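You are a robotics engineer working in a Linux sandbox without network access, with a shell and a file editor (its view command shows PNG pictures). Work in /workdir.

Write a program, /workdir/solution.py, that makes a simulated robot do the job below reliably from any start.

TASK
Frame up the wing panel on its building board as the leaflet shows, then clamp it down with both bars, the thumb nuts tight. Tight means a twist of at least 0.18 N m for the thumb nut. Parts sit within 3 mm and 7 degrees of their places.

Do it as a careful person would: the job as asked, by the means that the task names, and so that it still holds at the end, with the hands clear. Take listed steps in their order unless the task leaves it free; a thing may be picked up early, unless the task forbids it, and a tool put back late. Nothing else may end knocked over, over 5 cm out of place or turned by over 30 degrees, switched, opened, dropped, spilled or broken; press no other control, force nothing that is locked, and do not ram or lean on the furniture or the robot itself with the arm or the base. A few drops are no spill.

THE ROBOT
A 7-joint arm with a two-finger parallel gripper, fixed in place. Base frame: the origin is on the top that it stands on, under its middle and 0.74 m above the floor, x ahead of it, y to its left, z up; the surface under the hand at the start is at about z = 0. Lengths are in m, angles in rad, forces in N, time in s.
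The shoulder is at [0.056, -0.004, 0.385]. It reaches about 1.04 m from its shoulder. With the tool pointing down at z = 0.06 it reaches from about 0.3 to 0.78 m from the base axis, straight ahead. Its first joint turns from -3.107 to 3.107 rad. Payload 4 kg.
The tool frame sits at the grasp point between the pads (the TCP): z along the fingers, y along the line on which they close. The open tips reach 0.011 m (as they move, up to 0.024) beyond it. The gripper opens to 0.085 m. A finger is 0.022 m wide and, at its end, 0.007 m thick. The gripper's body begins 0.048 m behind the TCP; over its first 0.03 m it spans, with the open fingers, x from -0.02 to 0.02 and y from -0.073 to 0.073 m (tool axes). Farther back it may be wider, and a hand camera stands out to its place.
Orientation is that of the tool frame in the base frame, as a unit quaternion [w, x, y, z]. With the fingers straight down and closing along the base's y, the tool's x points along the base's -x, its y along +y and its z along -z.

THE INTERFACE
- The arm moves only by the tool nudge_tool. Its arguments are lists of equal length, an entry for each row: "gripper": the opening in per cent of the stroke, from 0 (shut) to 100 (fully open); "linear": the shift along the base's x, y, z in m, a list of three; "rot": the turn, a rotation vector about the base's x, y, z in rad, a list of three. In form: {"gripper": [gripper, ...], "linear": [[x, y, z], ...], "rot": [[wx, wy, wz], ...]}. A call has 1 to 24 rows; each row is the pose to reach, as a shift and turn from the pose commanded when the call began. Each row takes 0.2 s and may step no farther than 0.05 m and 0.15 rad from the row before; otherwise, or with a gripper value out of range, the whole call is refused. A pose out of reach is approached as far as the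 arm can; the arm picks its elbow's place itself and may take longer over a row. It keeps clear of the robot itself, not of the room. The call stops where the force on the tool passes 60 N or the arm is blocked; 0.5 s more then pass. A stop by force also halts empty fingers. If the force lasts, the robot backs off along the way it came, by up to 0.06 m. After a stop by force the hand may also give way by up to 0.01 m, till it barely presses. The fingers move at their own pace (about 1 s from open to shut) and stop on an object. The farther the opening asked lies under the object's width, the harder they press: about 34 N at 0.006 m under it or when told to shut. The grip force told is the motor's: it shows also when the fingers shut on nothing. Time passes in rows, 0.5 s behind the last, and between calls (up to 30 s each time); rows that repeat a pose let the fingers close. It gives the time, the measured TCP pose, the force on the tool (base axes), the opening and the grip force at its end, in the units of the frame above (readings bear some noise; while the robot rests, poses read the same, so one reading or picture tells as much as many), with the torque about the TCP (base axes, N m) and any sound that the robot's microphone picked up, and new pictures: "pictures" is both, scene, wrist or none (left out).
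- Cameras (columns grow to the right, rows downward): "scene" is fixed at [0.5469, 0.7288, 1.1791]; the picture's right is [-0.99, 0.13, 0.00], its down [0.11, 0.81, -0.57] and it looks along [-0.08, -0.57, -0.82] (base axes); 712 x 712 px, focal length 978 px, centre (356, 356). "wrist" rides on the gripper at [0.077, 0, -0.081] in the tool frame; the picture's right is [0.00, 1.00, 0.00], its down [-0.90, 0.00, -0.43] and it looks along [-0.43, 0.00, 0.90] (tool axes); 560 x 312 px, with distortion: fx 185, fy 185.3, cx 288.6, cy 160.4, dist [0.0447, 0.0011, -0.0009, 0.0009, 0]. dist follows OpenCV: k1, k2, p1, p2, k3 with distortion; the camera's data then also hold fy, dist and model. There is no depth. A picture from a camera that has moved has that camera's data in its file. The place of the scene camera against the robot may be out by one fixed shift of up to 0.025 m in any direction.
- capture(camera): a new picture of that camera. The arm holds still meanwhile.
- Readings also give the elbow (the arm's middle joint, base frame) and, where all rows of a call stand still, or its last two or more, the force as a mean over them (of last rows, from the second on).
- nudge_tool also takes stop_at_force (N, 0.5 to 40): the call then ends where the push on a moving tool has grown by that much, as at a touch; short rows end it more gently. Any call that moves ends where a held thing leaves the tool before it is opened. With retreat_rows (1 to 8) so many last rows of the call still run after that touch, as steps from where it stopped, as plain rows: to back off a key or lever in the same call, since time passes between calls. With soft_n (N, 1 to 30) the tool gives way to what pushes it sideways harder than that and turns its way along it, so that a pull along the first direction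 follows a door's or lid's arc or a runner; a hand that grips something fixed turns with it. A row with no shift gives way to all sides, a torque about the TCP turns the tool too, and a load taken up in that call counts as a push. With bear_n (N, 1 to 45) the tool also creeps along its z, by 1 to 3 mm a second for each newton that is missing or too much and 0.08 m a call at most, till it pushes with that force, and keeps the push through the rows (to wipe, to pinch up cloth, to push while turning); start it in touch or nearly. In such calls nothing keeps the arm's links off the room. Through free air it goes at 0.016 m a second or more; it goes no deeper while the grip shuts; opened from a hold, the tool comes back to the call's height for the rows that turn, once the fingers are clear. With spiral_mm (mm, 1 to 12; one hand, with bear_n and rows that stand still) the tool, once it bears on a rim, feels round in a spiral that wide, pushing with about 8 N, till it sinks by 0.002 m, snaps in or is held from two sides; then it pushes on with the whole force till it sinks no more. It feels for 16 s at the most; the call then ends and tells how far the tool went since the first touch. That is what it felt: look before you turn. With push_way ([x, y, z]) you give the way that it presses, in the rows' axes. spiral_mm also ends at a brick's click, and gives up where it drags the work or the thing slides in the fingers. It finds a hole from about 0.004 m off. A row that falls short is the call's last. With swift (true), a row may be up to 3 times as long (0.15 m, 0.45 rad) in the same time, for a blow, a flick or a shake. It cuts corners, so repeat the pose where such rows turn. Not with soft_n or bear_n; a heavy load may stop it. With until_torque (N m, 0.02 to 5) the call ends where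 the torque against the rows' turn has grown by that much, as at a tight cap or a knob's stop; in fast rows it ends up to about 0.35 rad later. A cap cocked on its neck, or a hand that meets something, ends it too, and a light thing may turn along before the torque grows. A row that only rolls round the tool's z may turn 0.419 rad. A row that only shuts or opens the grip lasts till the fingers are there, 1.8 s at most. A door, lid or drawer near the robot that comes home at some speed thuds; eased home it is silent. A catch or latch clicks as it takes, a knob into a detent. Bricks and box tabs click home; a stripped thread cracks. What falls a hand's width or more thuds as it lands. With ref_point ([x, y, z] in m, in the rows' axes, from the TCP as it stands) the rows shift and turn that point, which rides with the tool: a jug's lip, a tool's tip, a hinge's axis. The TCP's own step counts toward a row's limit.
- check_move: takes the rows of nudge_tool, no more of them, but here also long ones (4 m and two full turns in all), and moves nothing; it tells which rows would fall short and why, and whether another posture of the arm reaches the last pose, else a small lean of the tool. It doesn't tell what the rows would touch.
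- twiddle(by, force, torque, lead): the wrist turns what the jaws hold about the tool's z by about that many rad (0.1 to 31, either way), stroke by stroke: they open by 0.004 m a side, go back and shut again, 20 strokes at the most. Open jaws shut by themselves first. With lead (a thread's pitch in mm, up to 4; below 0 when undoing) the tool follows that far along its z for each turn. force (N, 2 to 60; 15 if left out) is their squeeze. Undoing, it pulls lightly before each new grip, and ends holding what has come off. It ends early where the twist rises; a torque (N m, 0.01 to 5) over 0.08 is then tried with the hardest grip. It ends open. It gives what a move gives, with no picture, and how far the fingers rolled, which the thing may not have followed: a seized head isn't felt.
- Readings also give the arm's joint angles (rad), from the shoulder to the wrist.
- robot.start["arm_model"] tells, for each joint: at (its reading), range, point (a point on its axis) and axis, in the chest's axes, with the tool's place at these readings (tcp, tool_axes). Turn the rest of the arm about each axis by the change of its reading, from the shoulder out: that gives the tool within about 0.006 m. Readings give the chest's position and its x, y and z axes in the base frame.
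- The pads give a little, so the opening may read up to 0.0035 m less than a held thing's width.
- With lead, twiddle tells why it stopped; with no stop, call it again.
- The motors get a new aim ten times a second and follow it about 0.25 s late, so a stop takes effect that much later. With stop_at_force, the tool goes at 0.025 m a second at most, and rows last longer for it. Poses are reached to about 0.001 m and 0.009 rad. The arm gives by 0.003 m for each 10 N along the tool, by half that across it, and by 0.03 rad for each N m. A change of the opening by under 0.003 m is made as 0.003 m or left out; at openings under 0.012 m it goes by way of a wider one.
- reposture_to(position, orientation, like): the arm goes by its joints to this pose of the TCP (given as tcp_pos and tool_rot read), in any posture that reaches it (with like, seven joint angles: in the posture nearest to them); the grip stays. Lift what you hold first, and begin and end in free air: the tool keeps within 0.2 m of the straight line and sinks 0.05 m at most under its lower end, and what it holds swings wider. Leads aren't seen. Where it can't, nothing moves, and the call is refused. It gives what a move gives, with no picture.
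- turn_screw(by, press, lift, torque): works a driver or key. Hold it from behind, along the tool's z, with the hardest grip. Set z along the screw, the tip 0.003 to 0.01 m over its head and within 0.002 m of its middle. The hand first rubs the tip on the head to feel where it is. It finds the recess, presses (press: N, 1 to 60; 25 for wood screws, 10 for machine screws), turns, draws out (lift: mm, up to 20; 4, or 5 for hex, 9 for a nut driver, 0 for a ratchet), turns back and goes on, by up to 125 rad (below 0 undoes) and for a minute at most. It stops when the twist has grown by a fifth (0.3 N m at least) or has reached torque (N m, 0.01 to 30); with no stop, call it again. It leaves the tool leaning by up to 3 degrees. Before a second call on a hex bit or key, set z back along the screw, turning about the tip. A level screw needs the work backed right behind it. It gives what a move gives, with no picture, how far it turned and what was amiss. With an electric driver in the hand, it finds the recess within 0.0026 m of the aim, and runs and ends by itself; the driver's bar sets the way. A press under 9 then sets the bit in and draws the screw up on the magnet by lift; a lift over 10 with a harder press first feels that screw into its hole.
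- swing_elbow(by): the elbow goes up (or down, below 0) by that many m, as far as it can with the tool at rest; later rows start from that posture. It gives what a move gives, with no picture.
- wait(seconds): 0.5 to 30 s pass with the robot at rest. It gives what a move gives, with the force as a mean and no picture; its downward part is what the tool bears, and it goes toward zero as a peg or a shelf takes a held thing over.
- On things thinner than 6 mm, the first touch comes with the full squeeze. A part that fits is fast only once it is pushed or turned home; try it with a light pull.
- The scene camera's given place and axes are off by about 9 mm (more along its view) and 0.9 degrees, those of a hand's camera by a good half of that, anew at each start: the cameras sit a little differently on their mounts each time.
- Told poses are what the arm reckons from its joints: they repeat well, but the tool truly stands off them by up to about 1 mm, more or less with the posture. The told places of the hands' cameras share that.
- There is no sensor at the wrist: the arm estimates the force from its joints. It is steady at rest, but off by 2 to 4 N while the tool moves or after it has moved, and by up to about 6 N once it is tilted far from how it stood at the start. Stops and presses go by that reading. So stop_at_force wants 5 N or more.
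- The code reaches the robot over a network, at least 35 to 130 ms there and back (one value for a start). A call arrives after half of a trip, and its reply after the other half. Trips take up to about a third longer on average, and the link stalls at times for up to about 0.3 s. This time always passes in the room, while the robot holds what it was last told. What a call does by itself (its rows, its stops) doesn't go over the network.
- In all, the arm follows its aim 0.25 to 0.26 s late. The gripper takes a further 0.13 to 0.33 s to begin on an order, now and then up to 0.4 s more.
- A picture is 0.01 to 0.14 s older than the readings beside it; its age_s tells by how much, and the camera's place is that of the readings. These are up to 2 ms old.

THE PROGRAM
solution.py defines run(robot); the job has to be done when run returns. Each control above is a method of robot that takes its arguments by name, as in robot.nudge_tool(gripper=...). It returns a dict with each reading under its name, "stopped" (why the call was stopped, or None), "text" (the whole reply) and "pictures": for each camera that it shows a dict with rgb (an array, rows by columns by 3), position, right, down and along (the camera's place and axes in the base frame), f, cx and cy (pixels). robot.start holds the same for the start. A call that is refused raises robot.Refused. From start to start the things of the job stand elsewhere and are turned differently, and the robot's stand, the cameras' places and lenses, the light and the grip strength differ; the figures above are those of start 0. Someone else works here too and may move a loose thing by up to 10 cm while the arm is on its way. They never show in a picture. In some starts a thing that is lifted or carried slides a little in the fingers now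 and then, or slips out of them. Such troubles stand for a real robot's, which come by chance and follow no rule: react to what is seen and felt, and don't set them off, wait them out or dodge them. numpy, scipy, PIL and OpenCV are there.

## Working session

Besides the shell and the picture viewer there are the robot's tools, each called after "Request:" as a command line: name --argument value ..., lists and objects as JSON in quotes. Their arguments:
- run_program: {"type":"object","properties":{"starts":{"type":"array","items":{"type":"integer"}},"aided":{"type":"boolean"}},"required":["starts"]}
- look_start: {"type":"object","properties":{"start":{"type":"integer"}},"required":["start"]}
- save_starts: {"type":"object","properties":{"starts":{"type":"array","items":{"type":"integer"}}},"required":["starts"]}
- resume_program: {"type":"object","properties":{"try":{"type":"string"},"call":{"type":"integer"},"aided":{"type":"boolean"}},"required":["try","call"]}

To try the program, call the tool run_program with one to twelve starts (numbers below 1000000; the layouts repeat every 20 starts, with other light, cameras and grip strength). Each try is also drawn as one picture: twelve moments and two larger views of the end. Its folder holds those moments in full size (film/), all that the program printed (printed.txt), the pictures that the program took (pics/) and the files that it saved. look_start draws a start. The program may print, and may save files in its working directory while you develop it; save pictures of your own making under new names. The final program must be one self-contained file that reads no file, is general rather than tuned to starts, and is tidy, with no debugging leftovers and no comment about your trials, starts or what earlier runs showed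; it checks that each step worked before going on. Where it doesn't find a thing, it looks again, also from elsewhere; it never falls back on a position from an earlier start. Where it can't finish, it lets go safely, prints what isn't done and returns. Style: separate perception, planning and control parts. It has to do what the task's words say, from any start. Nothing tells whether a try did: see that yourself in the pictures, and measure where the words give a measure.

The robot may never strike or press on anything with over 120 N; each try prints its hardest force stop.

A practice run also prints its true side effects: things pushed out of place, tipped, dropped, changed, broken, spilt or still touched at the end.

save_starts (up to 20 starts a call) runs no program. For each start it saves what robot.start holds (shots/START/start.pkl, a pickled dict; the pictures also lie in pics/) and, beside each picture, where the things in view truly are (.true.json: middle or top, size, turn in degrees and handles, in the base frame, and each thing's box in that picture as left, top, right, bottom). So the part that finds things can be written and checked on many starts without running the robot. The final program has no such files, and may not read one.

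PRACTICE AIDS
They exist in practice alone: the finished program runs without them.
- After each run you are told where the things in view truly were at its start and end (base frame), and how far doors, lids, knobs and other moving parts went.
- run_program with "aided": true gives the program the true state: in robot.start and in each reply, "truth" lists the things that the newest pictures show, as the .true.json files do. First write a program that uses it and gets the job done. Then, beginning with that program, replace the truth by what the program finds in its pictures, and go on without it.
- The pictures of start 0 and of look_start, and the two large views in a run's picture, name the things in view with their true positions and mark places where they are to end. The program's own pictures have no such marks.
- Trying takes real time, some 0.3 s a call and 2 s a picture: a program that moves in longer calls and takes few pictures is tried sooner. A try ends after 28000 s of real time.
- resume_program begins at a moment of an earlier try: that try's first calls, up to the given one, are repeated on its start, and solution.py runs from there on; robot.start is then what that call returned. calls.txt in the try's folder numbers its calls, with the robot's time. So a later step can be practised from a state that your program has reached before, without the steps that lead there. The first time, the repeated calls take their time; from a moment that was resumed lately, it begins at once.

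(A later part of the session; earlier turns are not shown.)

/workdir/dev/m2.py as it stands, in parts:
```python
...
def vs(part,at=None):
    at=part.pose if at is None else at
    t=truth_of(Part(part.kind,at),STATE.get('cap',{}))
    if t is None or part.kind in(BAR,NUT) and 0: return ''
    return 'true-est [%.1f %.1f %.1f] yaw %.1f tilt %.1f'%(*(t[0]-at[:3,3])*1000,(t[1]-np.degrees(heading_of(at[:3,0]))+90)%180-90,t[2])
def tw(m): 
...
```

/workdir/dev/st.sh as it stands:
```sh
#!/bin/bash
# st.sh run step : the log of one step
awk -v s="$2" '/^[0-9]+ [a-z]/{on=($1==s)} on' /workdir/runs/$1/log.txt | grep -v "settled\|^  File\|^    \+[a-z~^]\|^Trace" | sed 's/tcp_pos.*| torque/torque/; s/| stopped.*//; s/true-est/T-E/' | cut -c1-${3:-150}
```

View /workdir/v/a.png

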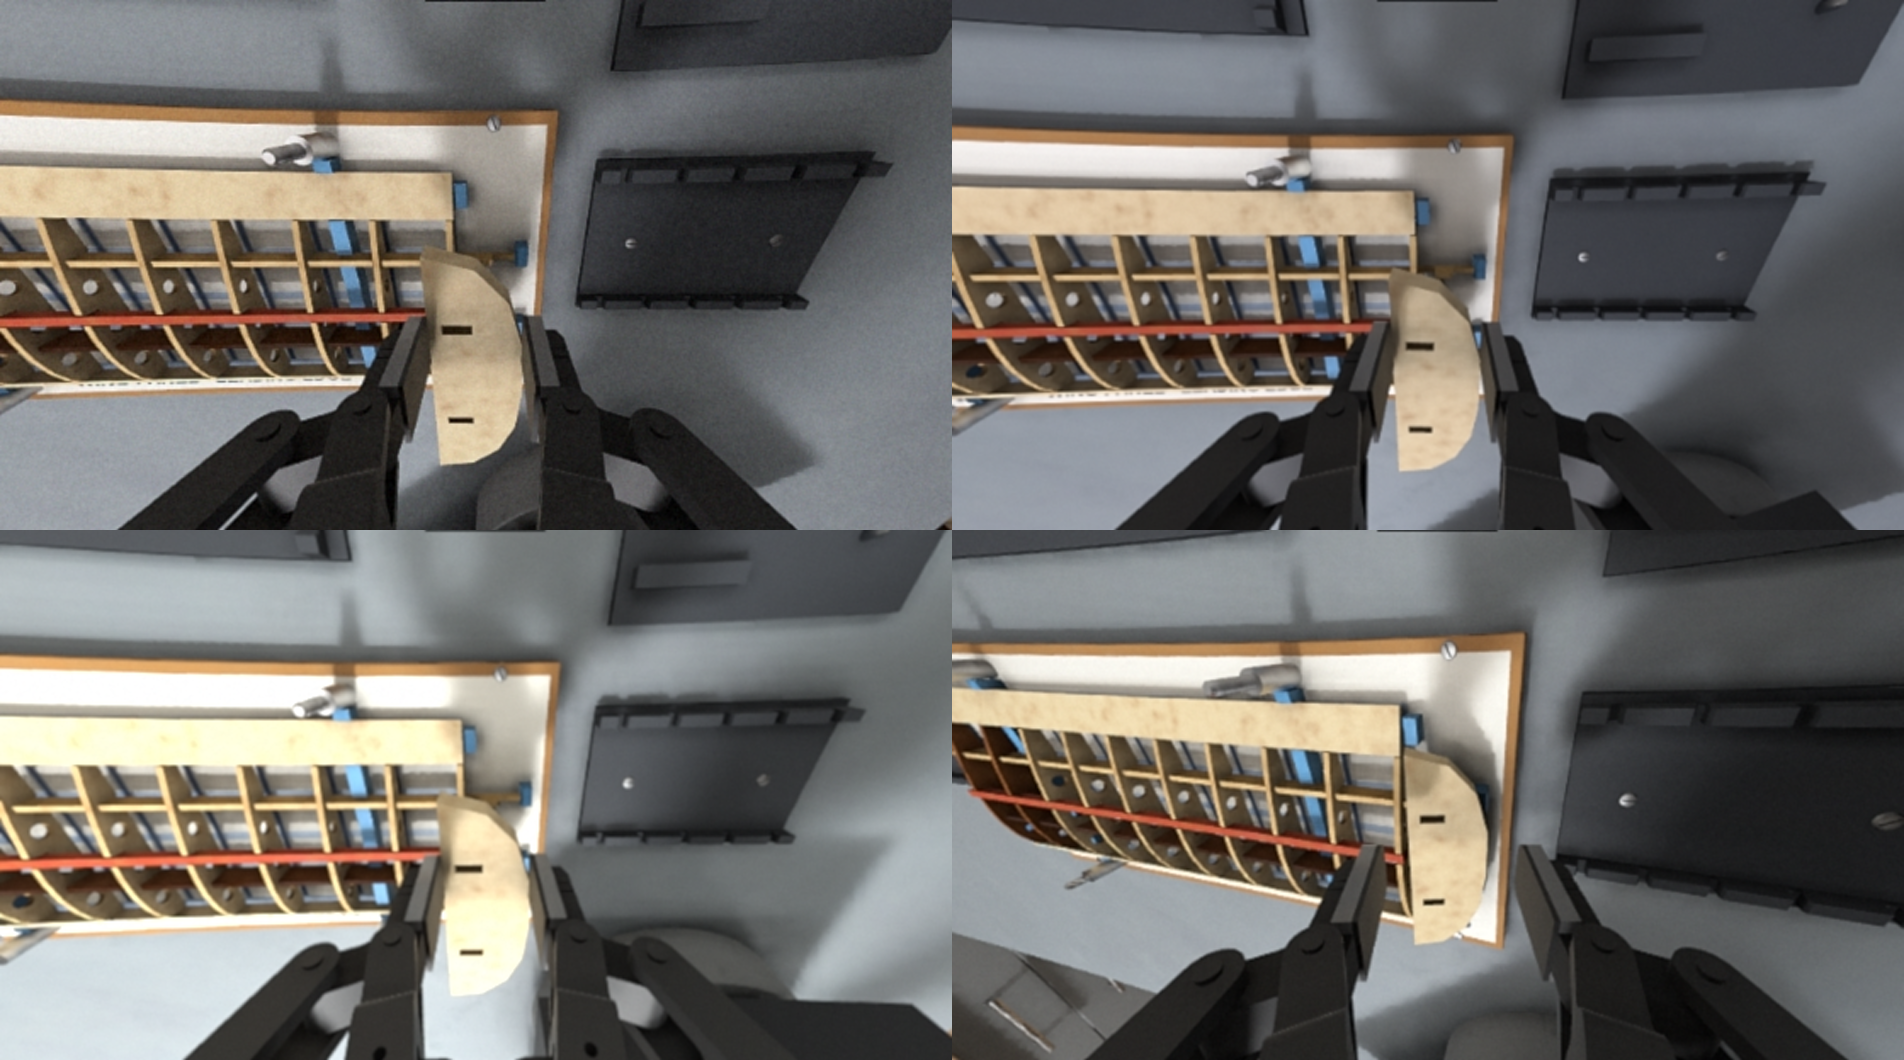

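Request:
run_program --starts '[4,5,6,7,8,10,11,12,13,15,16,19]' --aided true

```text
start 4: the program ran to its end; ended at 6932 s after 2518 calls; force stops 0; side effects: none; picture: runs/022_start4/film.png
truly, at the start (base frame, m): leading edge strip middle [0.492, -0.091, 0.017], turned -135.0 degrees; main spar middle [0.501, -0.114, 0.02], turned -135.0 degrees; rear spar middle [0.517, -0.129, 0.018], turned -135.0 degrees; top stringer middle [0.544, -0.134, 0.016], turned -135.0 degrees; trailing edge strip middle [0.565, -0.155, 0.016], turned -135.0 degrees; root rib middle [0.627, 0.214, 0.018], turned -135.0 degrees; root rib middle [0.589, 0.176, 0.018], turned -135.0 degrees; wing rib middle [0.646, 0.233, 0.018], turned -135.0 degrees; wing rib middle [0.608, 0.195, 0.018], turned -135.0 degrees; wing rib middle [0.57, 0.157, 0.018], turned -135.0 degrees; wing rib middle [0.225, -0.188, 0.018], turned -135.0 degrees; wing rib middle [0.206, -0.207, 0.018], turned -135.0 degrees; wing rib middle [0.187, -0.226, 0.018], turned -135.0 degrees; wing rib middle [0.168, -0.246, 0.018], turned -135.0 degrees; wing rib middle [0.149, -0.265, 0.018], turned -135.0 degrees; wing tip block middle [0.312, -0.3, 0.017], turned -133.0 degrees
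truly, at the end (base frame, m): leading edge strip middle [0.352, 0.058, 0.023], turned -135.0 degrees; main spar middle [0.364, 0.023, 0.026], turned -135.0 degrees; rear spar middle [0.399, -0.012, 0.024], turned -135.0 degrees; top stringer middle [0.319, 0.051, 0.023], turned -118.0 degrees; trailing edge strip middle [0.434, -0.024, 0.022], turned -135.0 degrees; root rib middle [0.482, 0.111, 0.028], turned -135.0 degrees; root rib middle [0.508, 0.138, 0.028], turned -135.0 degrees; wing rib middle [0.646, 0.233, 0.018], turned -135.0 degrees; wing rib middle [0.428, 0.057, 0.028], turned -135.0 degrees; wing rib middle [0.455, 0.084, 0.028], turned -135.0 degrees; wing rib middle [0.299, -0.111, 0.031], turned 135.0 degrees; wing rib middle [0.206, -0.207, 0.018], turned -135.0 degrees; wing rib middle [0.187, -0.226, 0.018], turned -135.0 degrees; wing rib middle [0.168, -0.246, 0.018], turned -135.0 degrees; wing rib middle [0.149, -0.265, 0.018], turned -135.0 degrees; wing tip block middle [0.243, -0.136, 0.028], turned -143.0 degrees
GAVE UP 7 Trouble('no wing rib was found')
GAVE UP 8 Trouble('no wing rib was found')
GAVE UP 9 Trouble('no wing rib was found')
GAVE UP 10 Trouble('no wing rib was found')
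GAVE UP 11 Trouble('no wing rib was found')
GAVE UP 12 Trouble('no wing rib was found')
GAVE UP 14 Trouble('the top stringer would not go home')
GAVE UP 15 Trouble('no tip block was found')
GAVE UP 17 Trouble('the bar would not go home')
GAVE UP 18 FellShort('the arm fell short of its aim')
GAVE UP 19 Trouble('the thumb nut would not go home')

start 5: the program ran to its end; ended at 711 s after 375 calls; force stops 0; side effects: none; picture: runs/022_start5/film.png
truly, at the start (base frame, m): leading edge strip middle [0.532, -0.051, 0.017], turned -135.0 degrees; main spar middle [0.537, -0.078, 0.02], turned -135.0 degrees; rear spar middle [0.552, -0.094, 0.018], turned -135.0 degrees; top stringer middle [0.579, -0.098, 0.016], turned -135.0 degrees; trailing edge strip middle [0.6, -0.119, 0.016], turned -135.0 degrees; root rib middle [0.663, 0.25, 0.018], turned -135.0 degrees; root rib middle [0.625, 0.211, 0.018], turned -135.0 degrees; wing rib middle [0.682, 0.269, 0.018], turned -135.0 degrees; wing rib middle [0.644, 0.23, 0.018], turned -135.0 degrees; wing rib middle [0.605, 0.192, 0.018], turned -135.0 degrees; wing rib middle [0.26, -0.153, 0.018], turned -135.0 degrees; wing rib middle [0.241, -0.172, 0.018], turned -135.0 degrees; wing rib middle [0.222, -0.191, 0.018], turned -135.0 degrees; wing rib middle [0.203, -0.21, 0.018], turned -135.0 degrees; wing rib middle [0.184, -0.229, 0.018], turned -135.0 degrees; wing tip block middle [0.334, -0.277, 0.017], turned -135.0 degrees
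truly, at the end (base frame, m): leading edge strip middle [0.532, -0.051, 0.017], turned -135.0 degrees; main spar middle [0.4, 0.059, 0.026], turned -135.0 degrees; rear spar middle [0.487, -0.032, 0.002], turned -135.0 degrees; top stringer middle [0.579, -0.098, 0.016], turned -135.0 degrees; trailing edge strip middle [0.6, -0.119, 0.016], turned -135.0 degrees; root rib middle [0.663, 0.25, 0.018], turned -135.0 degrees; root rib middle [0.625, 0.211, 0.018], turned -135.0 degrees; wing rib middle [0.682, 0.269, 0.018], turned -135.0 degrees; wing rib middle [0.644, 0.23, 0.018], turned -135.0 degrees; wing rib middle [0.605, 0.192, 0.018], turned -135.0 degrees; wing rib middle [0.26, -0.153, 0.018], turned -135.0 degrees; wing rib middle [0.241, -0.172, 0.018], turned -135.0 degrees; wing rib middle [0.222, -0.191, 0.018], turned -135.0 degrees; wing rib middle [0.203, -0.21, 0.018], turned -135.0 degrees; wing rib middle [0.184, -0.229, 0.018], turned -135.0 degrees; wing tip block middle [0.334, -0.277, 0.017], turned -135.0 degrees
GAVE UP 1 Trouble('the rear spar would not go home')

start 6: the program ran to its end; ended at 785 s after 385 calls; force stops 0; side effects: none; picture: runs/022_start6/film.png
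truly, at the start (base frame, m): leading edge strip middle [0.567, -0.015, 0.017], turned -135.0 degrees; main spar middle [0.572, -0.043, 0.02], turned -135.0 degrees; rear spar middle [0.588, -0.059, 0.018], turned -135.0 degrees; top stringer middle [0.614, -0.063, 0.016], turned -135.0 degrees; trailing edge strip middle [0.636, -0.084, 0.016], turned -135.0 degrees; root rib middle [0.698, 0.285, 0.018], turned -135.0 degrees; root rib middle [0.66, 0.247, 0.018], turned -135.0 degrees; wing rib middle [0.717, 0.304, 0.018], turned -135.0 degrees; wing rib middle [0.679, 0.266, 0.018], turned -135.0 degrees; wing rib middle [0.641, 0.228, 0.018], turned -135.0 degrees; wing rib middle [0.296, -0.117, 0.018], turned -135.0 degrees; wing rib middle [0.277, -0.137, 0.018], turned -135.0 degrees; wing rib middle [0.258, -0.156, 0.018], turned -135.0 degrees; wing rib middle [0.239, -0.175, 0.018], turned -135.0 degrees; wing rib middle [0.219, -0.194, 0.018], turned -135.0 degrees; wing tip block middle [0.382, -0.229, 0.017], turned -135.0 degrees
truly, at the end (base frame, m): leading edge strip middle [0.567, -0.015, 0.017], turned -135.0 degrees; main spar middle [0.435, 0.094, 0.026], turned -135.0 degrees; rear spar middle [0.47, 0.059, 0.024], turned -135.0 degrees; top stringer middle [0.614, -0.063, 0.016], turned -135.0 degrees; trailing edge strip middle [0.552, 0.0, 0.001], turned -135.0 degrees; root rib middle [0.698, 0.285, 0.018], turned -135.0 degrees; root rib middle [0.66, 0.247, 0.018], turned -135.0 degrees; wing rib middle [0.717, 0.304, 0.018], turned -135.0 degrees; wing rib middle [0.679, 0.266, 0.018], turned -135.0 degrees; wing rib middle [0.641, 0.228, 0.018], turned -135.0 degrees; wing rib middle [0.296, -0.117, 0.018], turned -135.0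 degrees; wing rib middle [0.277, -0.137, 0.018], turned -135.0 degrees; wing rib middle [0.258, -0.156, 0.018], turned -135.0 degrees; wing rib middle [0.239, -0.175, 0.018], turned -135.0 degrees; wing rib middle [0.219, -0.194, 0.018], turned -135.0 degrees; wing tip block middle [0.382, -0.229, 0.017], turned -135.0 degrees
GAVE UP 2 Trouble('the trailing edge would not go home')

start 7: the program ran to its end; ended at 1496 s after 837 calls; force stops 0; side effects: none; picture: runs/022_start7/film.png
truly, at the start (base frame, m): leading edge strip middle [0.412, 0.19, 0.017], turned -90.0 degrees; main spar middle [0.435, 0.174, 0.02], turned -90.0 degrees; rear spar middle [0.457, 0.174, 0.018], turned -90.0 degrees; top stringer middle [0.479, 0.19, 0.016], turned -90.0 degrees; trailing edge strip middle [0.509, 0.19, 0.016], turned -90.0 degrees; root rib middle [0.292, 0.495, 0.018], turned -90.0 degrees; root rib middle [0.292, 0.441, 0.018], turned -90.0 degrees; wing rib middle [0.292, 0.522, 0.018], turned -90.0 degrees; wing rib middle [0.292, 0.468, 0.018], turned -90.0 degrees; wing rib middle [0.292, 0.414, 0.018], turned -90.0 degrees; wing rib middle [0.292, -0.074, 0.018], turned -90.0 degrees; wing rib middle [0.292, -0.101, 0.018], turned -90.0 degrees; wing rib middle [0.292, -0.128, 0.018], turned -90.0 degrees; wing rib middle [0.292, -0.155, 0.018], turned -90.0 degrees; wing rib middle [0.292, -0.182, 0.018], turned -90.0 degrees; wing tip block middle [0.431, -0.083, 0.017], turned -87.0 degrees
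truly, at the end (base frame, m): leading edge strip middle [0.389, 0.19, 0.005], turned -90.0 degrees; main spar middle [0.241, 0.174, 0.026], turned -90.0 degrees; rear spar middle [0.291, 0.174, 0.024], turned -90.0 degrees; top stringer middle [0.261, 0.19, 0.033], turned -90.0 degrees; trailing edge strip middle [0.324, 0.19, 0.022], turned -90.0 degrees; root rib middle [0.262, 0.319, 0.028], turned -90.0 degrees; root rib middle [0.262, 0.357, 0.028], turned -90.0 degrees; wing rib middle [0.262, 0.016, 0.028], turned -90.0 degrees; wing rib middle [0.262, 0.243, 0.028], turned -90.0 degrees; wing rib middle [0.262, 0.281, 0.028], turned -90.0 degrees; wing rib middle [0.262, 0.205, 0.028], turned -90.0 degrees; wing rib middle [0.262, 0.167, 0.028], turned -90.0 degrees; wing rib middle [0.262, 0.129, 0.028], turned -90.0 degrees; wing rib middle [0.262, 0.091, 0.028], turned -90.0 degrees; wing rib middle [0.262, 0.053, 0.028], turned -90.0 degrees; wing tip block middle [0.265, -0.009, 0.027], turned -90.0 degrees
GAVE UP 13 Trouble('the leading edge would not go home')

start 8: the program ran to its end; ended at 344 s after 230 calls; force stops 0; side effects: none; picture: runs/022_start8/film.png
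truly, at the start (base frame, m): leading edge strip middle [0.412, 0.19, 0.017], turned -90.0 degrees; main spar middle [0.435, 0.174, 0.02], turned -90.0 degrees; rear spar middle [0.457, 0.174, 0.018], turned -90.0 degrees; top stringer middle [0.479, 0.19, 0.016], turned -90.0 degrees; trailing edge strip middle [0.509, 0.19, 0.016], turned -90.0 degrees; root rib middle [0.292, 0.495, 0.018], turned -90.0 degrees; root rib middle [0.292, 0.441, 0.018], turned -90.0 degrees; wing rib middle [0.292, 0.522, 0.018], turned -90.0 degrees; wing rib middle [0.292, 0.468, 0.018], turned -90.0 degrees; wing rib middle [0.292, 0.414, 0.018], turned -90.0 degrees; wing rib middle [0.292, -0.074, 0.018], turned -90.0 degrees; wing rib middle [0.292, -0.101, 0.018], turned -90.0 degrees; wing rib middle [0.292, -0.128, 0.018], turned -90.0 degrees; wing rib middle [0.292, -0.155, 0.018], turned -90.0 degrees; wing rib middle [0.292, -0.182, 0.018], turned -90.0 degrees; wing tip block middle [0.432, -0.093, 0.017], turned -90.0 degrees
truly, at the end (base frame, m): leading edge strip middle [0.412, 0.19, 0.017], turned -90.0 degrees; main spar middle [0.241, 0.174, 0.026], turned -90.0 degrees; rear spar middle [0.394, 0.175, 0.006], turned -90.0 degrees; top stringer middle [0.479, 0.19, 0.016], turned -90.0 degrees; trailing edge strip middle [0.509, 0.19, 0.016], turned -90.0 degrees; root rib middle [0.292, 0.495, 0.018], turned -90.0 degrees; root rib middle [0.292, 0.441, 0.018], turned -90.0 degrees; wing rib middle [0.292, 0.522, 0.018], turned -90.0 degrees; wing rib middle [0.292, 0.468, 0.018], turned -90.0 degrees; wing rib middle [0.292, 0.414, 0.018], turned -90.0 degrees; wing rib middle [0.292, -0.074, 0.018], turned -90.0 degrees; wing rib middle [0.292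, -0.101, 0.018], turned -90.0 degrees; wing rib middle [0.292, -0.128, 0.018], turned -90.0 degrees; wing rib middle [0.292, -0.155, 0.018], turned -90.0 degrees; wing rib middle [0.292, -0.182, 0.018], turned -90.0 degrees; wing tip block middle [0.432, -0.093, 0.017], turned -90.0 degrees
GAVE UP 1 Trouble('there is no room to lay the rear spar down')

start 10: the program ran to its end; ended at 453 s after 315 calls; force stops 0; side effects: none; picture: runs/022_start10/film.png
truly, at the start (base frame, m): leading edge strip middle [0.567, -0.015, 0.017], turned -135.0 degrees; main spar middle [0.572, -0.043, 0.02], turned -135.0 degrees; rear spar middle [0.588, -0.059, 0.018], turned -135.0 degrees; top stringer middle [0.614, -0.063, 0.016], turned -135.0 degrees; trailing edge strip middle [0.636, -0.084, 0.016], turned -135.0 degrees; root rib middle [0.698, 0.285, 0.018], turned -135.0 degrees; root rib middle [0.66, 0.247, 0.018], turned -135.0 degrees; wing rib middle [0.717, 0.304, 0.018], turned -135.0 degrees; wing rib middle [0.679, 0.266, 0.018], turned -135.0 degrees; wing rib middle [0.641, 0.228, 0.018], turned -135.0 degrees; wing rib middle [0.296, -0.117, 0.018], turned -135.0 degrees; wing rib middle [0.277, -0.137, 0.018], turned -135.0 degrees; wing rib middle [0.258, -0.156, 0.018], turned -135.0 degrees; wing rib middle [0.239, -0.175, 0.018], turned -135.0 degrees; wing rib middle [0.219, -0.194, 0.018], turned -135.0 degrees; wing tip block middle [0.382, -0.229, 0.017], turned -135.0 degrees
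truly, at the end (base frame, m): leading edge strip middle [0.568, -0.016, 0.017], turned -135.0 degrees; main spar middle [0.538, -0.004, 0.002], turned -132.0 degrees; rear spar middle [0.588, -0.059, 0.018], turned -135.0 degrees; top stringer middle [0.614, -0.063, 0.016], turned -135.0 degrees; trailing edge strip middle [0.636, -0.084, 0.016], turned -135.0 degrees; root rib middle [0.698, 0.285, 0.018], turned -135.0 degrees; root rib middle [0.66, 0.247, 0.018], turned -135.0 degrees; wing rib middle [0.717, 0.304, 0.018], turned -135.0 degrees; wing rib middle [0.679, 0.266, 0.018], turned -135.0 degrees; wing rib middle [0.641, 0.228, 0.018], turned -135.0 degrees; wing rib middle [0.296, -0.117, 0.018], turned -135.0 degrees; wing rib middle [0.277, -0.137, 0.018], turned -135.0 degrees; wing rib middle [0.258, -0.156, 0.018], turned -135.0 degrees; wing rib middle [0.239, -0.175, 0.018], turned -135.0 degrees; wing rib middle [0.219, -0.194, 0.018], turned -135.0 degrees; wing tip block middle [0.382, -0.229, 0.017], turned -135.0 degrees
GAVE UP 0 Trouble('the main spar would not go home')

start 11: the program ran to its end; ended at 3588 s after 2283 calls; force stops 0; side effects: none; picture: runs/022_start11/film.png
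truly, at the start (base frame, m): leading edge strip middle [0.34, -0.362, 0.017], turned 180.0 degrees; main spar middle [0.324, -0.385, 0.02], turned 180.0 degrees; rear spar middle [0.324, -0.407, 0.018], turned 180.0 degrees; top stringer middle [0.34, -0.429, 0.016], turned 180.0 degrees; trailing edge strip middle [0.34, -0.459, 0.016], turned 180.0 degrees; root rib middle [0.645, -0.243, 0.018], turned 180.0 degrees; root rib middle [0.591, -0.242, 0.018], turned 180.0 degrees; wing rib middle [0.672, -0.243, 0.018], turned 180.0 degrees; wing rib middle [0.618, -0.243, 0.018], turned 180.0 degrees; wing rib middle [0.564, -0.242, 0.018], turned 180.0 degrees; wing rib middle [0.076, -0.242, 0.018], turned 180.0 degrees; wing rib middle [0.049, -0.242, 0.018], turned 180.0 degrees; wing rib middle [0.022, -0.242, 0.018], turned 180.0 degrees; wing rib middle [-0.005, -0.242, 0.018], turned 180.0 degrees; wing rib middle [-0.032, -0.242, 0.018], turned 180.0 degrees; wing tip block middle [0.06, -0.381, 0.017], turned -180.0 degrees
truly, at the end (base frame, m): leading edge strip middle [0.34, -0.27, 0.028], turned -179.0 degrees; main spar middle [0.324, -0.191, 0.026], turned 180.0 degrees; rear spar middle [0.324, -0.241, 0.024], turned 180.0 degrees; top stringer middle [0.334, -0.341, 0.039], turned 20.0 degrees; trailing edge strip middle [0.34, -0.277, 0.025], turned 179.0 degrees; root rib middle [0.507, -0.212, 0.028], turned 180.0 degrees; wing rib middle [0.393, -0.212, 0.028], turned 179.0 degrees; wing rib middle [0.513, 0.004, 0.002], turned -56.0 degrees; wing rib middle [0.431, -0.212, 0.028], turned 180.0 degrees; wing rib middle [0.355, -0.212, 0.028], turned 180.0 degrees; wing rib middle [0.258, -0.212, 0.035], turned 180.0 degrees; wing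 rib middle [0.022, -0.242, 0.018], turned 180.0 degrees; wing rib middle [-0.005, -0.242, 0.018], turned 180.0 degrees; wing rib middle [-0.032, -0.242, 0.018], turned 180.0 degrees; wing tip block middle [0.076, -0.386, 0.017], turned 168.0 degrees; clamp bar middle [0.51, -0.311, 0.019], turned -60.0 degrees
GAVE UP 4 Trouble('the root rib would not go home')
GAVE UP 8 Trouble('no wing rib was found')
GAVE UP 9 Trouble('no wing rib was found')
GAVE UP 10 Trouble('no wing rib was found')
GAVE UP 11 Trouble('no wing rib was found')
GAVE UP 12 Trouble('no wing rib was found')
GAVE UP 13 Trouble('no leading edge was found')
GAVE UP 14 Trouble('no top stringer was found')
GAVE UP 15 Dropped('it slipped out of the fingers')
GAVE UP 16 Trouble('no bar was found')
GAVE UP 17 Trouble('no bar was found')
GAVE UP 18 FellShort('the arm fell short of its aim')
GAVE UP 19 FellShort('the arm fell short of its aim')

start 12: the program ran to its end; ended at 2934 s after 1719 calls; force stops 0; side effects: none; picture: runs/022_start12/film.png
truly, at the start (base frame, m): leading edge strip middle [0.526, -0.057, 0.017], turned -135.0 degrees; main spar middle [0.537, -0.078, 0.02], turned -135.0 degrees; rear spar middle [0.552, -0.094, 0.018], turned -135.0 degrees; top stringer middle [0.579, -0.098, 0.016], turned -135.0 degrees; trailing edge strip middle [0.6, -0.12, 0.016], turned -135.0 degrees; root rib middle [0.663, 0.249, 0.018], turned -135.0 degrees; root rib middle [0.625, 0.211, 0.018], turned -135.0 degrees; wing rib middle [0.682, 0.269, 0.018], turned -135.0 degrees; wing rib middle [0.644, 0.23, 0.018], turned -135.0 degrees; wing rib middle [0.605, 0.192, 0.018], turned -135.0 degrees; wing rib middle [0.26, -0.153, 0.018], turned -135.0 degrees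; wing rib middle [0.241, -0.172, 0.018], turned -135.0 degrees; wing rib middle [0.222, -0.191, 0.018], turned -135.0 degrees; wing rib middle [0.203, -0.21, 0.018], turned -135.0 degrees; wing rib middle [0.184, -0.229, 0.018], turned -135.0 degrees; wing tip block middle [0.346, -0.265, 0.017], turned -135.0 degrees
truly, at the end (base frame, m): leading edge strip middle [0.488, -0.017, 0.017], turned -135.0 degrees; main spar middle [0.4, 0.059, 0.026], turned -135.0 degrees; rear spar middle [0.435, 0.023, 0.024], turned -135.0 degrees; top stringer middle [0.425, 0.053, 0.036], turned -135.0 degrees; trailing edge strip middle [0.47, 0.011, 0.022], turned -135.0 degrees; root rib middle [0.551, 0.15, 0.031], turned 135.0 degrees; root rib middle [0.544, 0.173, 0.028], turned -135.0 degrees; wing rib middle [0.303, -0.069, 0.028], turned -135.0 degrees; wing rib middle [0.437, 0.065, 0.028], turned -135.0 degrees; wing rib middle [0.464, 0.092, 0.028], turned -135.0 degrees; wing rib middle [0.41, 0.038, 0.028], turned -135.0 degrees; wing rib middle [0.383, 0.012, 0.028], turned -135.0 degrees; wing rib middle [0.356, -0.015, 0.028], turned -135.0 degrees; wing rib middle [0.218, -0.196, 0.016], turned -98.0 degrees; wing rib middle [0.33, -0.042, 0.028], turned -135.0 degrees; wing tip block middle [0.287, -0.088, 0.027], turned -136.0 degrees
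GAVE UP 4 Trouble('no root rib was found')
GAVE UP 5 Trouble('the wing rib would not go home')
GAVE UP 13 Trouble('no leading edge was found')
GAVE UP 14 Trouble('the top stringer would not go home')
GAVE UP 16 Trouble('the bar would not go home')

start 13: the program ran to its end; ended at 827 s after 395 calls; force stops 0; side effects: none; picture: runs/022_start13/film.png
truly, at the start (base frame, m): leading edge strip middle [0.426, -0.157, 0.017], turned -135.0 degrees; main spar middle [0.431, -0.184, 0.02], turned -135.0 degrees; rear spar middle [0.446, -0.2, 0.018], turned -135.0 degrees; top stringer middle [0.473, -0.204, 0.016], turned -135.0 degrees; trailing edge strip middle [0.494, -0.225, 0.016], turned -135.0 degrees; root rib middle [0.557, 0.143, 0.018], turned -135.0 degrees; root rib middle [0.518, 0.105, 0.018], turned -135.0 degrees; wing rib middle [0.576, 0.163, 0.018], turned -135.0 degrees; wing rib middle [0.538, 0.124, 0.018], turned -135.0 degrees; wing rib middle [0.499, 0.086, 0.018], turned -135.0 degrees; wing rib middle [0.154, -0.259, 0.018], turned -135.0 degrees; wing rib middle [0.135, -0.278, 0.018], turned -135.0 degrees; wing rib middle [0.116, -0.297, 0.018], turned -135.0 degrees; wing rib middle [0.097, -0.316, 0.018], turned -135.0 degrees; wing rib middle [0.078, -0.335, 0.018], turned -135.0 degrees; wing tip block middle [0.24, -0.371, 0.017], turned -135.0 degrees
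truly, at the end (base frame, m): leading edge strip middle [0.426, -0.157, 0.017], turned -135.0 degrees; main spar middle [0.294, -0.047, 0.026], turned -135.0 degrees; rear spar middle [0.328, -0.083, 0.024], turned -135.0 degrees; top stringer middle [0.473, -0.204, 0.016], turned -135.0 degrees; trailing edge strip middle [0.486, -0.214, 0.02], turned -135.0 degrees; root rib middle [0.557, 0.143, 0.018], turned -135.0 degrees; root rib middle [0.518, 0.105, 0.018], turned -135.0 degrees; wing rib middle [0.576, 0.163, 0.018], turned -135.0 degrees; wing rib middle [0.538, 0.124, 0.018], turned -135.0 degrees; wing rib middle [0.499, 0.086, 0.018], turned -135.0 degrees; wing rib middle [0.154, -0.259, 0.018], turned -135.0 degrees; wing rib middle [0.135, -0.278, 0.018], turned -135.0 degrees; wing rib middle [0.116, -0.297, 0.018], turned -135.0 degrees; wing rib middle [0.097, -0.316, 0.018], turned -135.0 degrees; wing rib middle [0.078, -0.335, 0.018], turned -135.0 degrees; wing tip block middle [0.24, -0.371, 0.017], turned -135.0 degrees
GAVE UP 2 Trouble('the trailing edge would not go home')

start 15: the program ran to its end; ended at 2335 s after 1072 calls; force stops 0; side effects: none; picture: runs/022_start15/film.png
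truly, at the start (base frame, m): leading edge strip middle [0.496, -0.086, 0.017], turned -135.0 degrees; main spar middle [0.501, -0.114, 0.02], turned -135.0 degrees; rear spar middle [0.517, -0.129, 0.018], turned -135.0 degrees; top stringer middle [0.544, -0.134, 0.016], turned -135.0 degrees; trailing edge strip middle [0.565, -0.155, 0.016], turned -135.0 degrees; root rib middle [0.627, 0.214, 0.018], turned -135.0 degrees; root rib middle [0.589, 0.176, 0.018], turned -135.0 degrees; wing rib middle [0.646, 0.233, 0.018], turned -135.0 degrees; wing rib middle [0.608, 0.195, 0.018], turned -135.0 degrees; wing rib middle [0.57, 0.157, 0.018], turned -135.0 degrees; wing rib middle [0.225, -0.188, 0.018], turned -135.0 degrees; wing rib middle [0.206, -0.207, 0.018], turned -135.0 degrees; wing rib middle [0.187, -0.226, 0.018], turned -135.0 degrees; wing rib middle [0.168, -0.246, 0.018], turned -135.0 degrees; wing rib middle [0.149, -0.265, 0.018], turned -135.0 degrees; wing tip block middle [0.311, -0.3, 0.017], turned -135.0 degrees
truly, at the end (base frame, m): leading edge strip middle [0.426, -0.017, 0.029], turned -135.0 degrees; main spar middle [0.365, 0.024, 0.026], turned -135.0 degrees; rear spar middle [0.4, -0.012, 0.024], turned -135.0 degrees; top stringer middle [0.544, -0.133, 0.016], turned -135.0 degrees; trailing edge strip middle [0.434, -0.024, 0.022], turned -135.0 degrees; root rib middle [0.482, 0.111, 0.028], turned -135.0 degrees; root rib middle [0.509, 0.138, 0.028], turned -135.0 degrees; wing rib middle [0.268, -0.104, 0.028], turned -135.0 degrees; wing rib middle [0.428, 0.057, 0.028], turned -135.0 degrees; wing rib middle [0.455, 0.084, 0.028], turned -135.0 degrees; wing rib middle [0.402, 0.03, 0.028], turned -135.0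 degrees; wing rib middle [0.374, 0.003, 0.028], turned -135.0 degrees; wing rib middle [0.348, -0.023, 0.028], turned -135.0 degrees; wing rib middle [0.321, -0.05, 0.028], turned -135.0 degrees; wing rib middle [0.294, -0.077, 0.028], turned -135.0 degrees; wing tip block middle [0.252, -0.124, 0.027], turned -135.0 degrees
GAVE UP 13 Trouble('no leading edge was found')
GAVE UP 14 Trouble('the top stringer would not go home')

start 16: the program ran to its end; ended at 2306 s after 1469 calls; force stops 0; side effects: none; picture: runs/022_start16/film.png
truly, at the start (base frame, m): leading edge strip middle [0.412, 0.19, 0.017], turned -90.0 degrees; main spar middle [0.435, 0.174, 0.02], turned -90.0 degrees; rear spar middle [0.457, 0.174, 0.018], turned -90.0 degrees; top stringer middle [0.479, 0.19, 0.016], turned -90.0 degrees; trailing edge strip middle [0.509, 0.19, 0.016], turned -90.0 degrees; root rib middle [0.292, 0.495, 0.018], turned -90.0 degrees; root rib middle [0.292, 0.441, 0.018], turned -90.0 degrees; wing rib middle [0.292, 0.522, 0.018], turned -90.0 degrees; wing rib middle [0.292, 0.468, 0.018], turned -90.0 degrees; wing rib middle [0.292, 0.414, 0.018], turned -90.0 degrees; wing rib middle [0.292, -0.074, 0.018], turned -90.0 degrees; wing rib middle [0.292, -0.101, 0.018], turned -90.0 degrees; wing rib middle [0.292, -0.128, 0.018], turned -90.0 degrees; wing rib middle [0.292, -0.155, 0.018], turned -90.0 degrees; wing rib middle [0.292, -0.182, 0.018], turned -90.0 degrees; wing tip block middle [0.432, -0.093, 0.017], turned -90.0 degrees
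truly, at the end (base frame, m): leading edge strip middle [0.208, 0.19, 0.023], turned -90.0 degrees; main spar middle [0.242, 0.186, 0.029], turned -91.0 degrees; rear spar middle [0.292, 0.186, 0.026], turned -90.0 degrees; top stringer middle [0.263, 0.202, 0.036], turned -90.0 degrees; trailing edge strip middle [0.326, 0.19, 0.024], turned -90.0 degrees; root rib middle [0.264, 0.331, 0.034], turned -91.0 degrees; root rib middle [0.265, 0.369, 0.034], turned -91.0 degrees; wing rib middle [0.262, 0.027, 0.027], turned -91.0 degrees; wing rib middle [0.264, 0.255, 0.032], turned -91.0 degrees; wing rib middle [0.264, 0.293, 0.033], turned -91.0 degrees; wing rib middle [0.263, 0.217, 0.031], turned -91.0 degrees; wing rib middle [0.263, 0.179, 0.03], turned -91.0 degrees; wing rib middle [0.263, 0.141, 0.029], turned -91.0 degrees; wing rib middle [0.263, 0.103, 0.028], turned -91.0 degrees; wing rib middle [0.262, 0.065, 0.027], turned -91.0 degrees; wing tip block middle [0.269, -0.013, 0.029], turned -100.0 degrees
GAVE UP 12 Trouble('no wing rib was found')
GAVE UP 16 Trouble('the bar would not go home')
GAVE UP 17 Trouble('no bar was found')
GAVE UP 19 Trouble('the thumb nut would not go home')

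start 19: the program ran to its end; ended at 310 s after 197 calls; force stops 0; side effects: none; picture: runs/022_start19/film.png
truly, at the start (base frame, m): leading edge strip middle [0.496, -0.086, 0.017], turned -135.0 degrees; main spar middle [0.501, -0.114, 0.02], turned -135.0 degrees; rear spar middle [0.517, -0.129, 0.018], turned -135.0 degrees; top stringer middle [0.544, -0.134, 0.016], turned -135.0 degrees; trailing edge strip middle [0.565, -0.155, 0.016], turned -135.0 degrees; root rib middle [0.627, 0.214, 0.018], turned -135.0 degrees; root rib middle [0.589, 0.176, 0.018], turned -135.0 degrees; wing rib middle [0.646, 0.233, 0.018], turned -135.0 degrees; wing rib middle [0.608, 0.195, 0.018], turned -135.0 degrees; wing rib middle [0.57, 0.157, 0.018], turned -135.0 degrees; wing rib middle [0.225, -0.188, 0.018], turned -135.0 degrees; wing rib middle [0.206, -0.207, 0.018], turned -135.0 degrees; wing rib middle [0.187, -0.226, 0.018], turned -135.0 degrees; wing rib middle [0.168, -0.246, 0.018], turned -135.0 degrees; wing rib middle [0.149, -0.265, 0.018], turned -135.0 degrees; wing tip block middle [0.311, -0.3, 0.017], turned -135.0 degrees
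truly, at the end (base frame, m): leading edge strip middle [0.496, -0.086, 0.017], turned -135.0 degrees; main spar middle [0.364, 0.023, 0.026], turned -135.0 degrees; rear spar middle [0.393, -0.018, 0.025], turned -135.0 degrees; top stringer middle [0.544, -0.134, 0.016], turned -135.0 degrees; trailing edge strip middle [0.435, -0.024, 0.022], turned -135.0 degrees; root rib middle [0.506, 0.135, 0.027], turned -145.0 degrees; root rib middle [0.543, 0.152, 0.002], turned -65.0 degrees; wing rib middle [0.646, 0.233, 0.018], turned -135.0 degrees; wing rib middle [0.608, 0.195, 0.018], turned -135.0 degrees; wing rib middle [0.575, 0.16, 0.021], turned -144.0 degrees; wing rib middle [0.225, -0.188, 0.018], turned -135.0 degrees; wing rib middle [0.206, -0.207, 0.018], turned -135.0 degrees; wing rib middle [0.187, -0.226, 0.018], turned -135.0 degrees; wing rib middle [0.168, -0.246, 0.018], turned -135.0 degrees; wing rib middle [0.149, -0.265, 0.018], turned -135.0 degrees; wing tip block middle [0.311, -0.3, 0.017], turned -135.0 degrees
GAVE UP 4 FellShort('the arm fell short of its aim')
FAILED at 4 FellShort('the arm fell short of its aim')
```

```bash
cd /workdir/dev; cat > ev.py <<'EOF'
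import sys,re,glob
# one line for each step with a drop: what happened
for d in sorted(glob.glob('/workdir/runs/%s_start*'%sys.argv[1]),key=lambda s:int(s.split('start')[1])):
    if len(sys.argv)>2 and d.split('start')[1] not in sys.argv[2:]: continue
    L=open(d+'/log.txt').read().split('\n'); steps=[]
    for l in L:
        if re.match(r'\d+ \w',l): steps.append([l])
        elif steps: steps[-1].append(l)
    print('==',d.split('/')[-1],L[0][:8]); bad=0
    for s in steps:
        code=''
        for l in s:
            for k,c in (('SABOTAGE','S'),('left the tool','!'),('DROPPED it is not','?'),('DROPPED the fingers met','m'),('DROPPED the fingers did','w'),('DROPPED the fingers are','e'),('DROPPED it slid','x'),('SEARCH','s'),('DRAG','D'),('TOPPLED','T'),('CLEARING','c'),('passed its limit','F'),('   grasp','g'),('   touch','.'),('GAVEUP','#')):
                if k in l: code+=c
        if not re.fullmatch(r'g\.\.',code): print('  ',' '.join(s[0].split()[:-2]),code[:110])
        if '#' in code: break
EOF
python ev.py 022
```

```text
== 022_start4 found 20
   0 main spar call 67 g.Sg.wsg..
   3 root rib call 186 g.Ssg..
   7 wing rib call 286 g.S#
== 022_start5 found 20
   0 main spar call 66 g.Sscg.T.g..
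   1 rear spar call 157 g.SscD.cD.cD.cD.cD.cD.cD.cD.cD.cD.cD.cD.cD.#
== 022_start6 found 21
   1 rear spar call 87 g.Ssg..
   2 trailing edge call 144 g.SscD.cD.cD.cD.cD.cD.cD.cD.cD.cD.cD.cD.cD.#
== 022_start7 found 20
   13 leading edge call 331 g.Ssg.mg.mg.mg.mg.mg.mg.mg.mg.mg.mg.mg.mg.m#
== 022_start8 found 20
   0 main spar call 68 g.Ssg..
   1 rear spar call 193 g.Ss#
== 022_start10 found 20
   0 main spar call 64 g.Sscg.mcg.mcg.mcg.mcg.mcg.mcg.mcg.mcg.mcg.mcg.mcg.mcg.m#
== 022_start11 found 20
   1 rear spar call 88 g.Ssg..
   3 root rib call 168 g.Sscg.!sg.!sg..
   4 root rib call 267 cD.cD.cD.cD.cD.cD.cD.cg..scg.mcg.mcg.mcg.!scg.xscg.xs#
== 022_start12 found 20
   1 rear spar call 92 g.Ssg..
   3 root rib call 175 g..g..g..
   4 root rib call 233 g.S#
== 022_start13 found 20
   1 rear spar call 85 g..g..g..
   2 trailing edge call 155 g.SscD.cD.cD.cD.scD.cD.cD.cD.cD.cD.cD.cD.cD.#
== 022_start15 found 20
   1 rear spar call 88 g.Ssg..
   11 wing rib call 323 g.Ssg..
   13 leading edge call 391 g.S#
== 022_start16 found 20
   9 wing rib call 241 g.Ssg..
   10 wing rib call 285 g..g...
   12 wing rib call 348 g..#
== 022_start19 found 20
   3 root rib call 133 g.Ssg..
   4 root rib call 182 cD.cD.#
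```

```bash
cd /workdir/dev; for a in "5 1" "6 2" "7 13" "8 1" "10 0" "13 2"; do set -- $a; echo "--- $1"; ./st.sh 022_start$1 $2 150 | grep -v "misfit\|CLEARING" | sed -n '5,17p'; done
```

```text
--- 5
   shut 2.7
   SABOTAGE 7 of 9 [-4.0 29.0 100.0]
   DROPPED sabotage call 164
   fit locate #60 0.28 56 [-7.4 27.0 81.6 0.0 0.0 -0.2] stance 0 T-E [6.1 79.6 -75.6] yaw 0.2 tilt 0.0
   fit locate #68 0.86 97 [-1.7 106.6 6.5 0.0 -0.0 -0.0] stance 0 T-E [0.3 0.0 -0.5] yaw 0.0 tilt 0.0
   SEARCH [-1.7 106.6 6.5 0.0 -0.0 -0.0]
   DRAG [-1.7 106.6 39.1] [0.0 1.0 0.0]
   touch [-0.3 0.1 -0.0] [1.6 -0.7 1.1]  call 195
   fit locate #73 0.94 144 [-1.3 102.5 0.5 90.0 -0.1 -0.0] stance 3 T-E [-0.1 1.3 4.5] yaw 0.0 tilt 36.0
   DRAG [-7.1 102.5 28.5] [0.0 1.0 0.0]
   touch [-0.0 1.7 9.4] [3.5 -1.2 2.9] stop call 209
   fit locate #78 0.89 127 [-1.6 102.7 0.8 90.0 -0.1 0.0] stance 3 T-E [0.2 1.1 4.2] yaw 0.1 tilt 36.0
   DRAG [-7.4 102.7 28.5] [0.0 1.0 0.0]
--- 6
   shut 21.5
   SABOTAGE 8 of 10 [-19.9 62.2 100.0]
   DROPPED sabotage call 151
   fit locate #60 0.57 114 [-31.4 61.3 66.0 -0.0 -0.0 -0.1] stance 0 T-E [11.7 65.1 -65.0] yaw 1.1 tilt 166.0
   fit locate #68 0.96 135 [-20.5 126.5 1.9 21.5 -0.0 1.1] stance 0 T-E [0.7 -0.1 -0.9] yaw -0.1 tilt 166.0
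   SEARCH [-20.5 126.5 1.9 21.5 -0.0 1.1]
   DRAG [-20.4 118.9 30.3] [0.1 -7.0 -0.0]
   touch [-0.4 -0.2 0.1] [-1.7 0.2 0.6]  call 183
   fit locate #73 0.97 198 [-19.7 126.4 3.7 24.9 0.1 0.9] stance 0 T-E [-0.7 0.7 -2.7] yaw 0.1 tilt 166.0
   DRAG [-19.6 118.5 29.8] [0.1 -7.0 -0.0]
   touch [-0.2 1.4 0.6] [-1.8 4.9 3.8] stop call 197
   fit locate #78 0.96 190 [-19.7 126.7 3.7 26.0 0.2 0.9] stance 0 T-E [-0.8 0.4 -2.7] yaw 0.1 tilt 166.0
   DRAG [-19.6 118.5 29.6] [0.1 -7.0 -0.0]
--- 7
   shut 6.0
   SABOTAGE 5 of 10 [-18.1 48.3 100.0]
   DROPPED sabotage call 339
   fit locate #102 0.46 45 [-17.4 46.0 84.4 0.0 0.0 -0.2] stance 0 T-E [-2.8 81.1 -79.4] yaw 0.2 tilt 0.0
   fit locate #110 0.99 157 [-19.7 127.4 6.6 0.0 0.0 -0.1] stance 0 T-E [-0.5 -0.3 -1.6] yaw 0.1 tilt 0.0
   SEARCH [-19.7 127.4 6.6 0.0 0.0 -0.1]
   grasp [-19.7 127.4 6.6] [2.4 -0.0 19.0 179.9 -0.0 -5.0 17.0]
   fit pick #111 1.00 72 [-0.0 0.1 -0.1 -0.0 0.2 -0.1] T-E [-0.5 -0.4 -1.4] yaw 0.2 tilt 0.0
   touch [0.7 0.6 3.6] [1.5 0.2 2.4] stop call 376
   DROPPED the fingers met something on the way call 376
   fit locate #116 0.92 217 [-19.5 127.7 5.7 0.0 0.0 -0.1] stance 0 T-E [-0.7 -0.6 -0.7] yaw 0.1 tilt 0.0
   grasp [-19.5 127.7 5.7] [2.4 -0.0 19.0 179.9 -0.0 -5.0 17.0]
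   fit pick #117 1.00 72 [-0.0 -0.1 -0.0 -0.0 0.1 -0.0] T-E [-0.7 -0.5 -0.7] yaw 0.2 tilt 0.0
--- 8
   shut 2.8
   SABOTAGE 6 of 9 [-4.6 62.3 100.0]
   DROPPED sabotage call 200
   fit locate #82 0.18 33 [-7.5 61.8 77.5 0.0 -0.0 0.8] stance 0 T-E [2.3 70.3 -71.5] yaw -0.8 tilt 0.0
   fit locate #90 0.86 176 [-5.1 132.3 6.6 -0.0 -0.0 -0.1] stance 0 T-E [-0.1 -0.2 -0.6] yaw 0.1 tilt 0.0
   SEARCH [-5.1 132.3 6.6 -0.0 -0.0 -0.1]
 GAVEUP Trouble('there is no room to lay the rear spar down')
--- 10
   shut 2.9
   SABOTAGE 6 of 10 [-3.8 43.7 100.0]
   DROPPED sabotage call 72
   fit locate #34 0.18 33 [-5.2 46.8 80.9 0.0 -0.0 0.0] stance 0 T-E [-2.5 73.3 -78.9] yaw 2.0 tilt 90.0
   fit locate #42 0.97 176 [-7.4 119.9 0.9 -90.0 -1.7 1.9] stance 1 T-E [-0.3 0.2 1.1] yaw -0.3 tilt 90.0
   SEARCH [-7.4 119.9 0.9 -90.0 -1.7 1.9]
   grasp [-7.4 119.9 0.9] [15.6 -22.5 -0.0 -177.7 -0.0 0.1 20.0]
   fit pick #43 0.99 83 [0.0 0.0 -0.1 0.0 0.1 -0.0] T-E [-0.3 0.3 1.1] yaw -0.2 tilt 90.0
   touch [0.9 -0.0 6.5] [0.8 -1.3 1.9] stop call 107
   DROPPED the fingers met something on the way call 107
   fit locate #48 0.94 249 [-7.6 119.6 0.7 -90.0 -1.8 1.7] stance 1 T-E [-0.1 0.4 1.3] yaw -0.2 tilt 90.0
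   grasp [-7.6 119.6 0.7] [16.5 -23.1 -0.0 -177.8 -0.1 2.5 20.0]
   fit pick #49 0.98 82 [0.0 -0.1 0.4 -0.0 0.0 -0.2] T-E [-0.1 0.0 1.2] yaw -0.2 tilt 90.0
--- 13
   shut 21.6
   SABOTAGE 3 of 10 [-19.4 216.1 100.0]
   DROPPED sabotage call 162
   fit locate #58 0.39 75 [-19.9 208.1 94.7 0.0 -0.0 -0.1] stance 0 T-E [0.9 30.8 -75.7] yaw 0.1 tilt 17.0
   fit locate #66 1.00 137 [-19.2 238.8 18.3 -15.7 0.1 0.1] stance 0 T-E [0.1 0.0 0.7] yaw -0.0 tilt 17.0
   SEARCH [-19.2 238.8 18.3 -15.7 0.1 0.1]
   DRAG [-19.1 243.6 44.0] [-0.0 6.0 -0.0]
   touch [0.2 0.4 6.9] [-1.2 -0.1 -0.3] stop call 194
   fit locate #71 0.91 134 [-19.1 236.0 19.4 -0.0 0.0 -0.0] stance 0 T-E [0.7 -0.7 0.6] yaw 0.0 tilt 0.0
   DRAG [-19.1 236.0 45.8] [0.0 14.0 -0.0]
   touch [1.0 -1.3 2.7] [-0.7 0.2 0.8] stop call 209
   fit locate #76 0.90 134 [-20.0 235.0 19.8 -0.0 0.0 -0.0] stance 0 T-E [0.2 0.3 0.2] yaw 0.0 tilt 0.0
   DRAG [-20.0 235.0 46.2] [0.0 15.0 -0.0]
```

```bash
cd /workdir/runs; for f in 01[4-9]_start*/log.txt 022_start*/log.txt; do grep -n -B3 -A2 "left the tool" $f | grep -v "settled\|shut\|fit pick" | sed "s|^|$(dirname $f) |; s/the commanded pose.*//; s/nudge_tool stopped in//; s/true-est/T-E/" | cut -c1-150 | grep -i "left the\|fit locate"; done | head -60
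```

```text
014_start0 53:   !  row 5: the held thing left the tool; 
014_start0 54-   fit locate #57 0.93 94 [  2.481   -3.1743 -14.5024  -1.5483  -1.4484   0.4119] T-E [-7.4736 -0.4855 -3.7034] yaw -0.2 tilt 0.0
014_start9 17:   !  row 5: the held thing left the tool; 
014_start9 18-   fit locate #37 0.16 21 [ 2.1143 -1.4025  1.1852 -0.2189 -1.3932 -2.1237] T-E [ -0.8405  69.3033 -63.2289] yaw 0.1 tilt 90.0
015_start0 42:   !  row 2: the held thing left the tool; 
015_start0 43-   fit locate #51 0.98 130 [-0.7412 -0.9312 -0.1202  0.3557 -0.2448  0.109 ] T-E [-0.8451  0.2591  0.7496] yaw -0.1 tilt 0.0
015_start2 116:   !  row 4: the held thing left the tool; 
015_start2 117-   fit locate #87 0.20 27 [ 0.1114  2.3546 -2.7137  3.1394  0.9248 -0.3338] T-E [ -0.0344  -1.3397 -33.6425] yaw -0.1 tilt 6.0
016_start0 33:   !  row 2: the held thing left the tool; 
016_start0 34-   fit locate #52 0.97 165 [-0.5 -0.8 0.0 -0.0 -0.0 0.2] T-E [-0.7186  0.8797  0.3601] yaw -0.1 tilt 0.0
016_start2 27:   !  row 2: the held thing left the tool; 
016_start2 28-   fit locate #46 0.97 212 [-0.7 0.5 0.1 -0.0 0.0 -0.0] T-E [0.346  0.0445 0.4254] yaw 0.0 tilt 0.0
016_start2 34:   !  row 2: the held thing left the tool; 
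016_start2 35-   fit locate #52 0.99 212 [-0.2 -0.5 -0.2 -0.0 -0.0 0.2] T-E [-0.625   0.5144  0.6269] yaw -0.1 tilt 0.0
016_start2 41:   !  row 2: the held thing left the tool; 
016_start2 42-   fit locate #58 0.98 210 [-0.1 0.3 0.4 -0.0 -0.0 -0.1] T-E [-0.2184  0.1478  0.2059] yaw -0.0 tilt 0.0
016_start2 48:   !  row 2: the held thing left the tool; 
016_start2 49-   fit locate #64 0.97 210 [0.1 0.2 -0.1 -0.0 -0.0 0.1] T-E [0.0289 0.1899 0.2649] yaw -0.0 tilt 0.0
016_start2 55:   !  row 2: the held thing left the tool; 
016_start2 56-   fit locate #70 0.96 206 [-0.9 -1.0 0.4 -0.0 -0.0 0.0] T-E [ 0.2955  0.3446 -0.1091] yaw -0.0 tilt 0.0
016_start7 33:   !  row 2: the held thing left the tool; 
016_start7 34-   fit locate #52 0.93 180 [-0.4 -1.2 0.4 0.0 -0.3 -0.0] T-E [-0.2087  0.8007 -0.0504] yaw 0.0 tilt 0.0
018_start10 7:   !  row 7: the held thing left the tool; 
018_start10 8-   fit locate #37 0.29 55 [-1.9 6.6 -1.3 -0.2 0.0 -0.3] T-E [4.4 63.0 -60.6] yaw 0.1 tilt 34.0
019_start0 114:   !  row 10: the held thing left the tool; 
019_start0 115-   fit locate #90 0.46 52 [0.8 0.2 6.2 0.2 0.3 0.4] T-E [-78.2 -15.5 -56.8] yaw -0.1 tilt 0.0
019_start14 114:   !  row 5: the held thing left the tool; 
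019_start14 115-   fit locate #90 0.14 24 [3.2 0.1 -0.3 -0.1 0.2 0.2] T-E [-0.3 2.4 -60.6] yaw -0.1 tilt 0.0
019_start2 54:   !  row 5: the held thing left the tool; 
019_start2 55-   fit locate #60 0.00 0 [0.0 0.0 0.0 0.1 -0.8 0.0] T-E [-14.7 5.4 -60.9] yaw 0.2 tilt 0.0
019_start3 194:   !  row 1: the held thing left the tool; 
019_start3 195-   fit locate #137 0.17 23 [-4.7 -1.8 1.3 -5.7 -14.4 0.5] T-E [35.9 2.8 -19.5] yaw -2.0 tilt 36.0
022_start11 60:   !  row 2: the held thing left the tool; 
022_start11 72:   !  row 5: the held thing left the tool; 
022_start11 167:   !  row 4: the held thing left the tool; 
022_start11 359:   !  row 1: the held thing left the tool; 
022_start11 362:   !  row 2: the held thing left the tool; 
022_start16 234:   !  row 1: the held thing left the tool; 
022_start16 470:   !  row 13: the held thing left the tool; 
```

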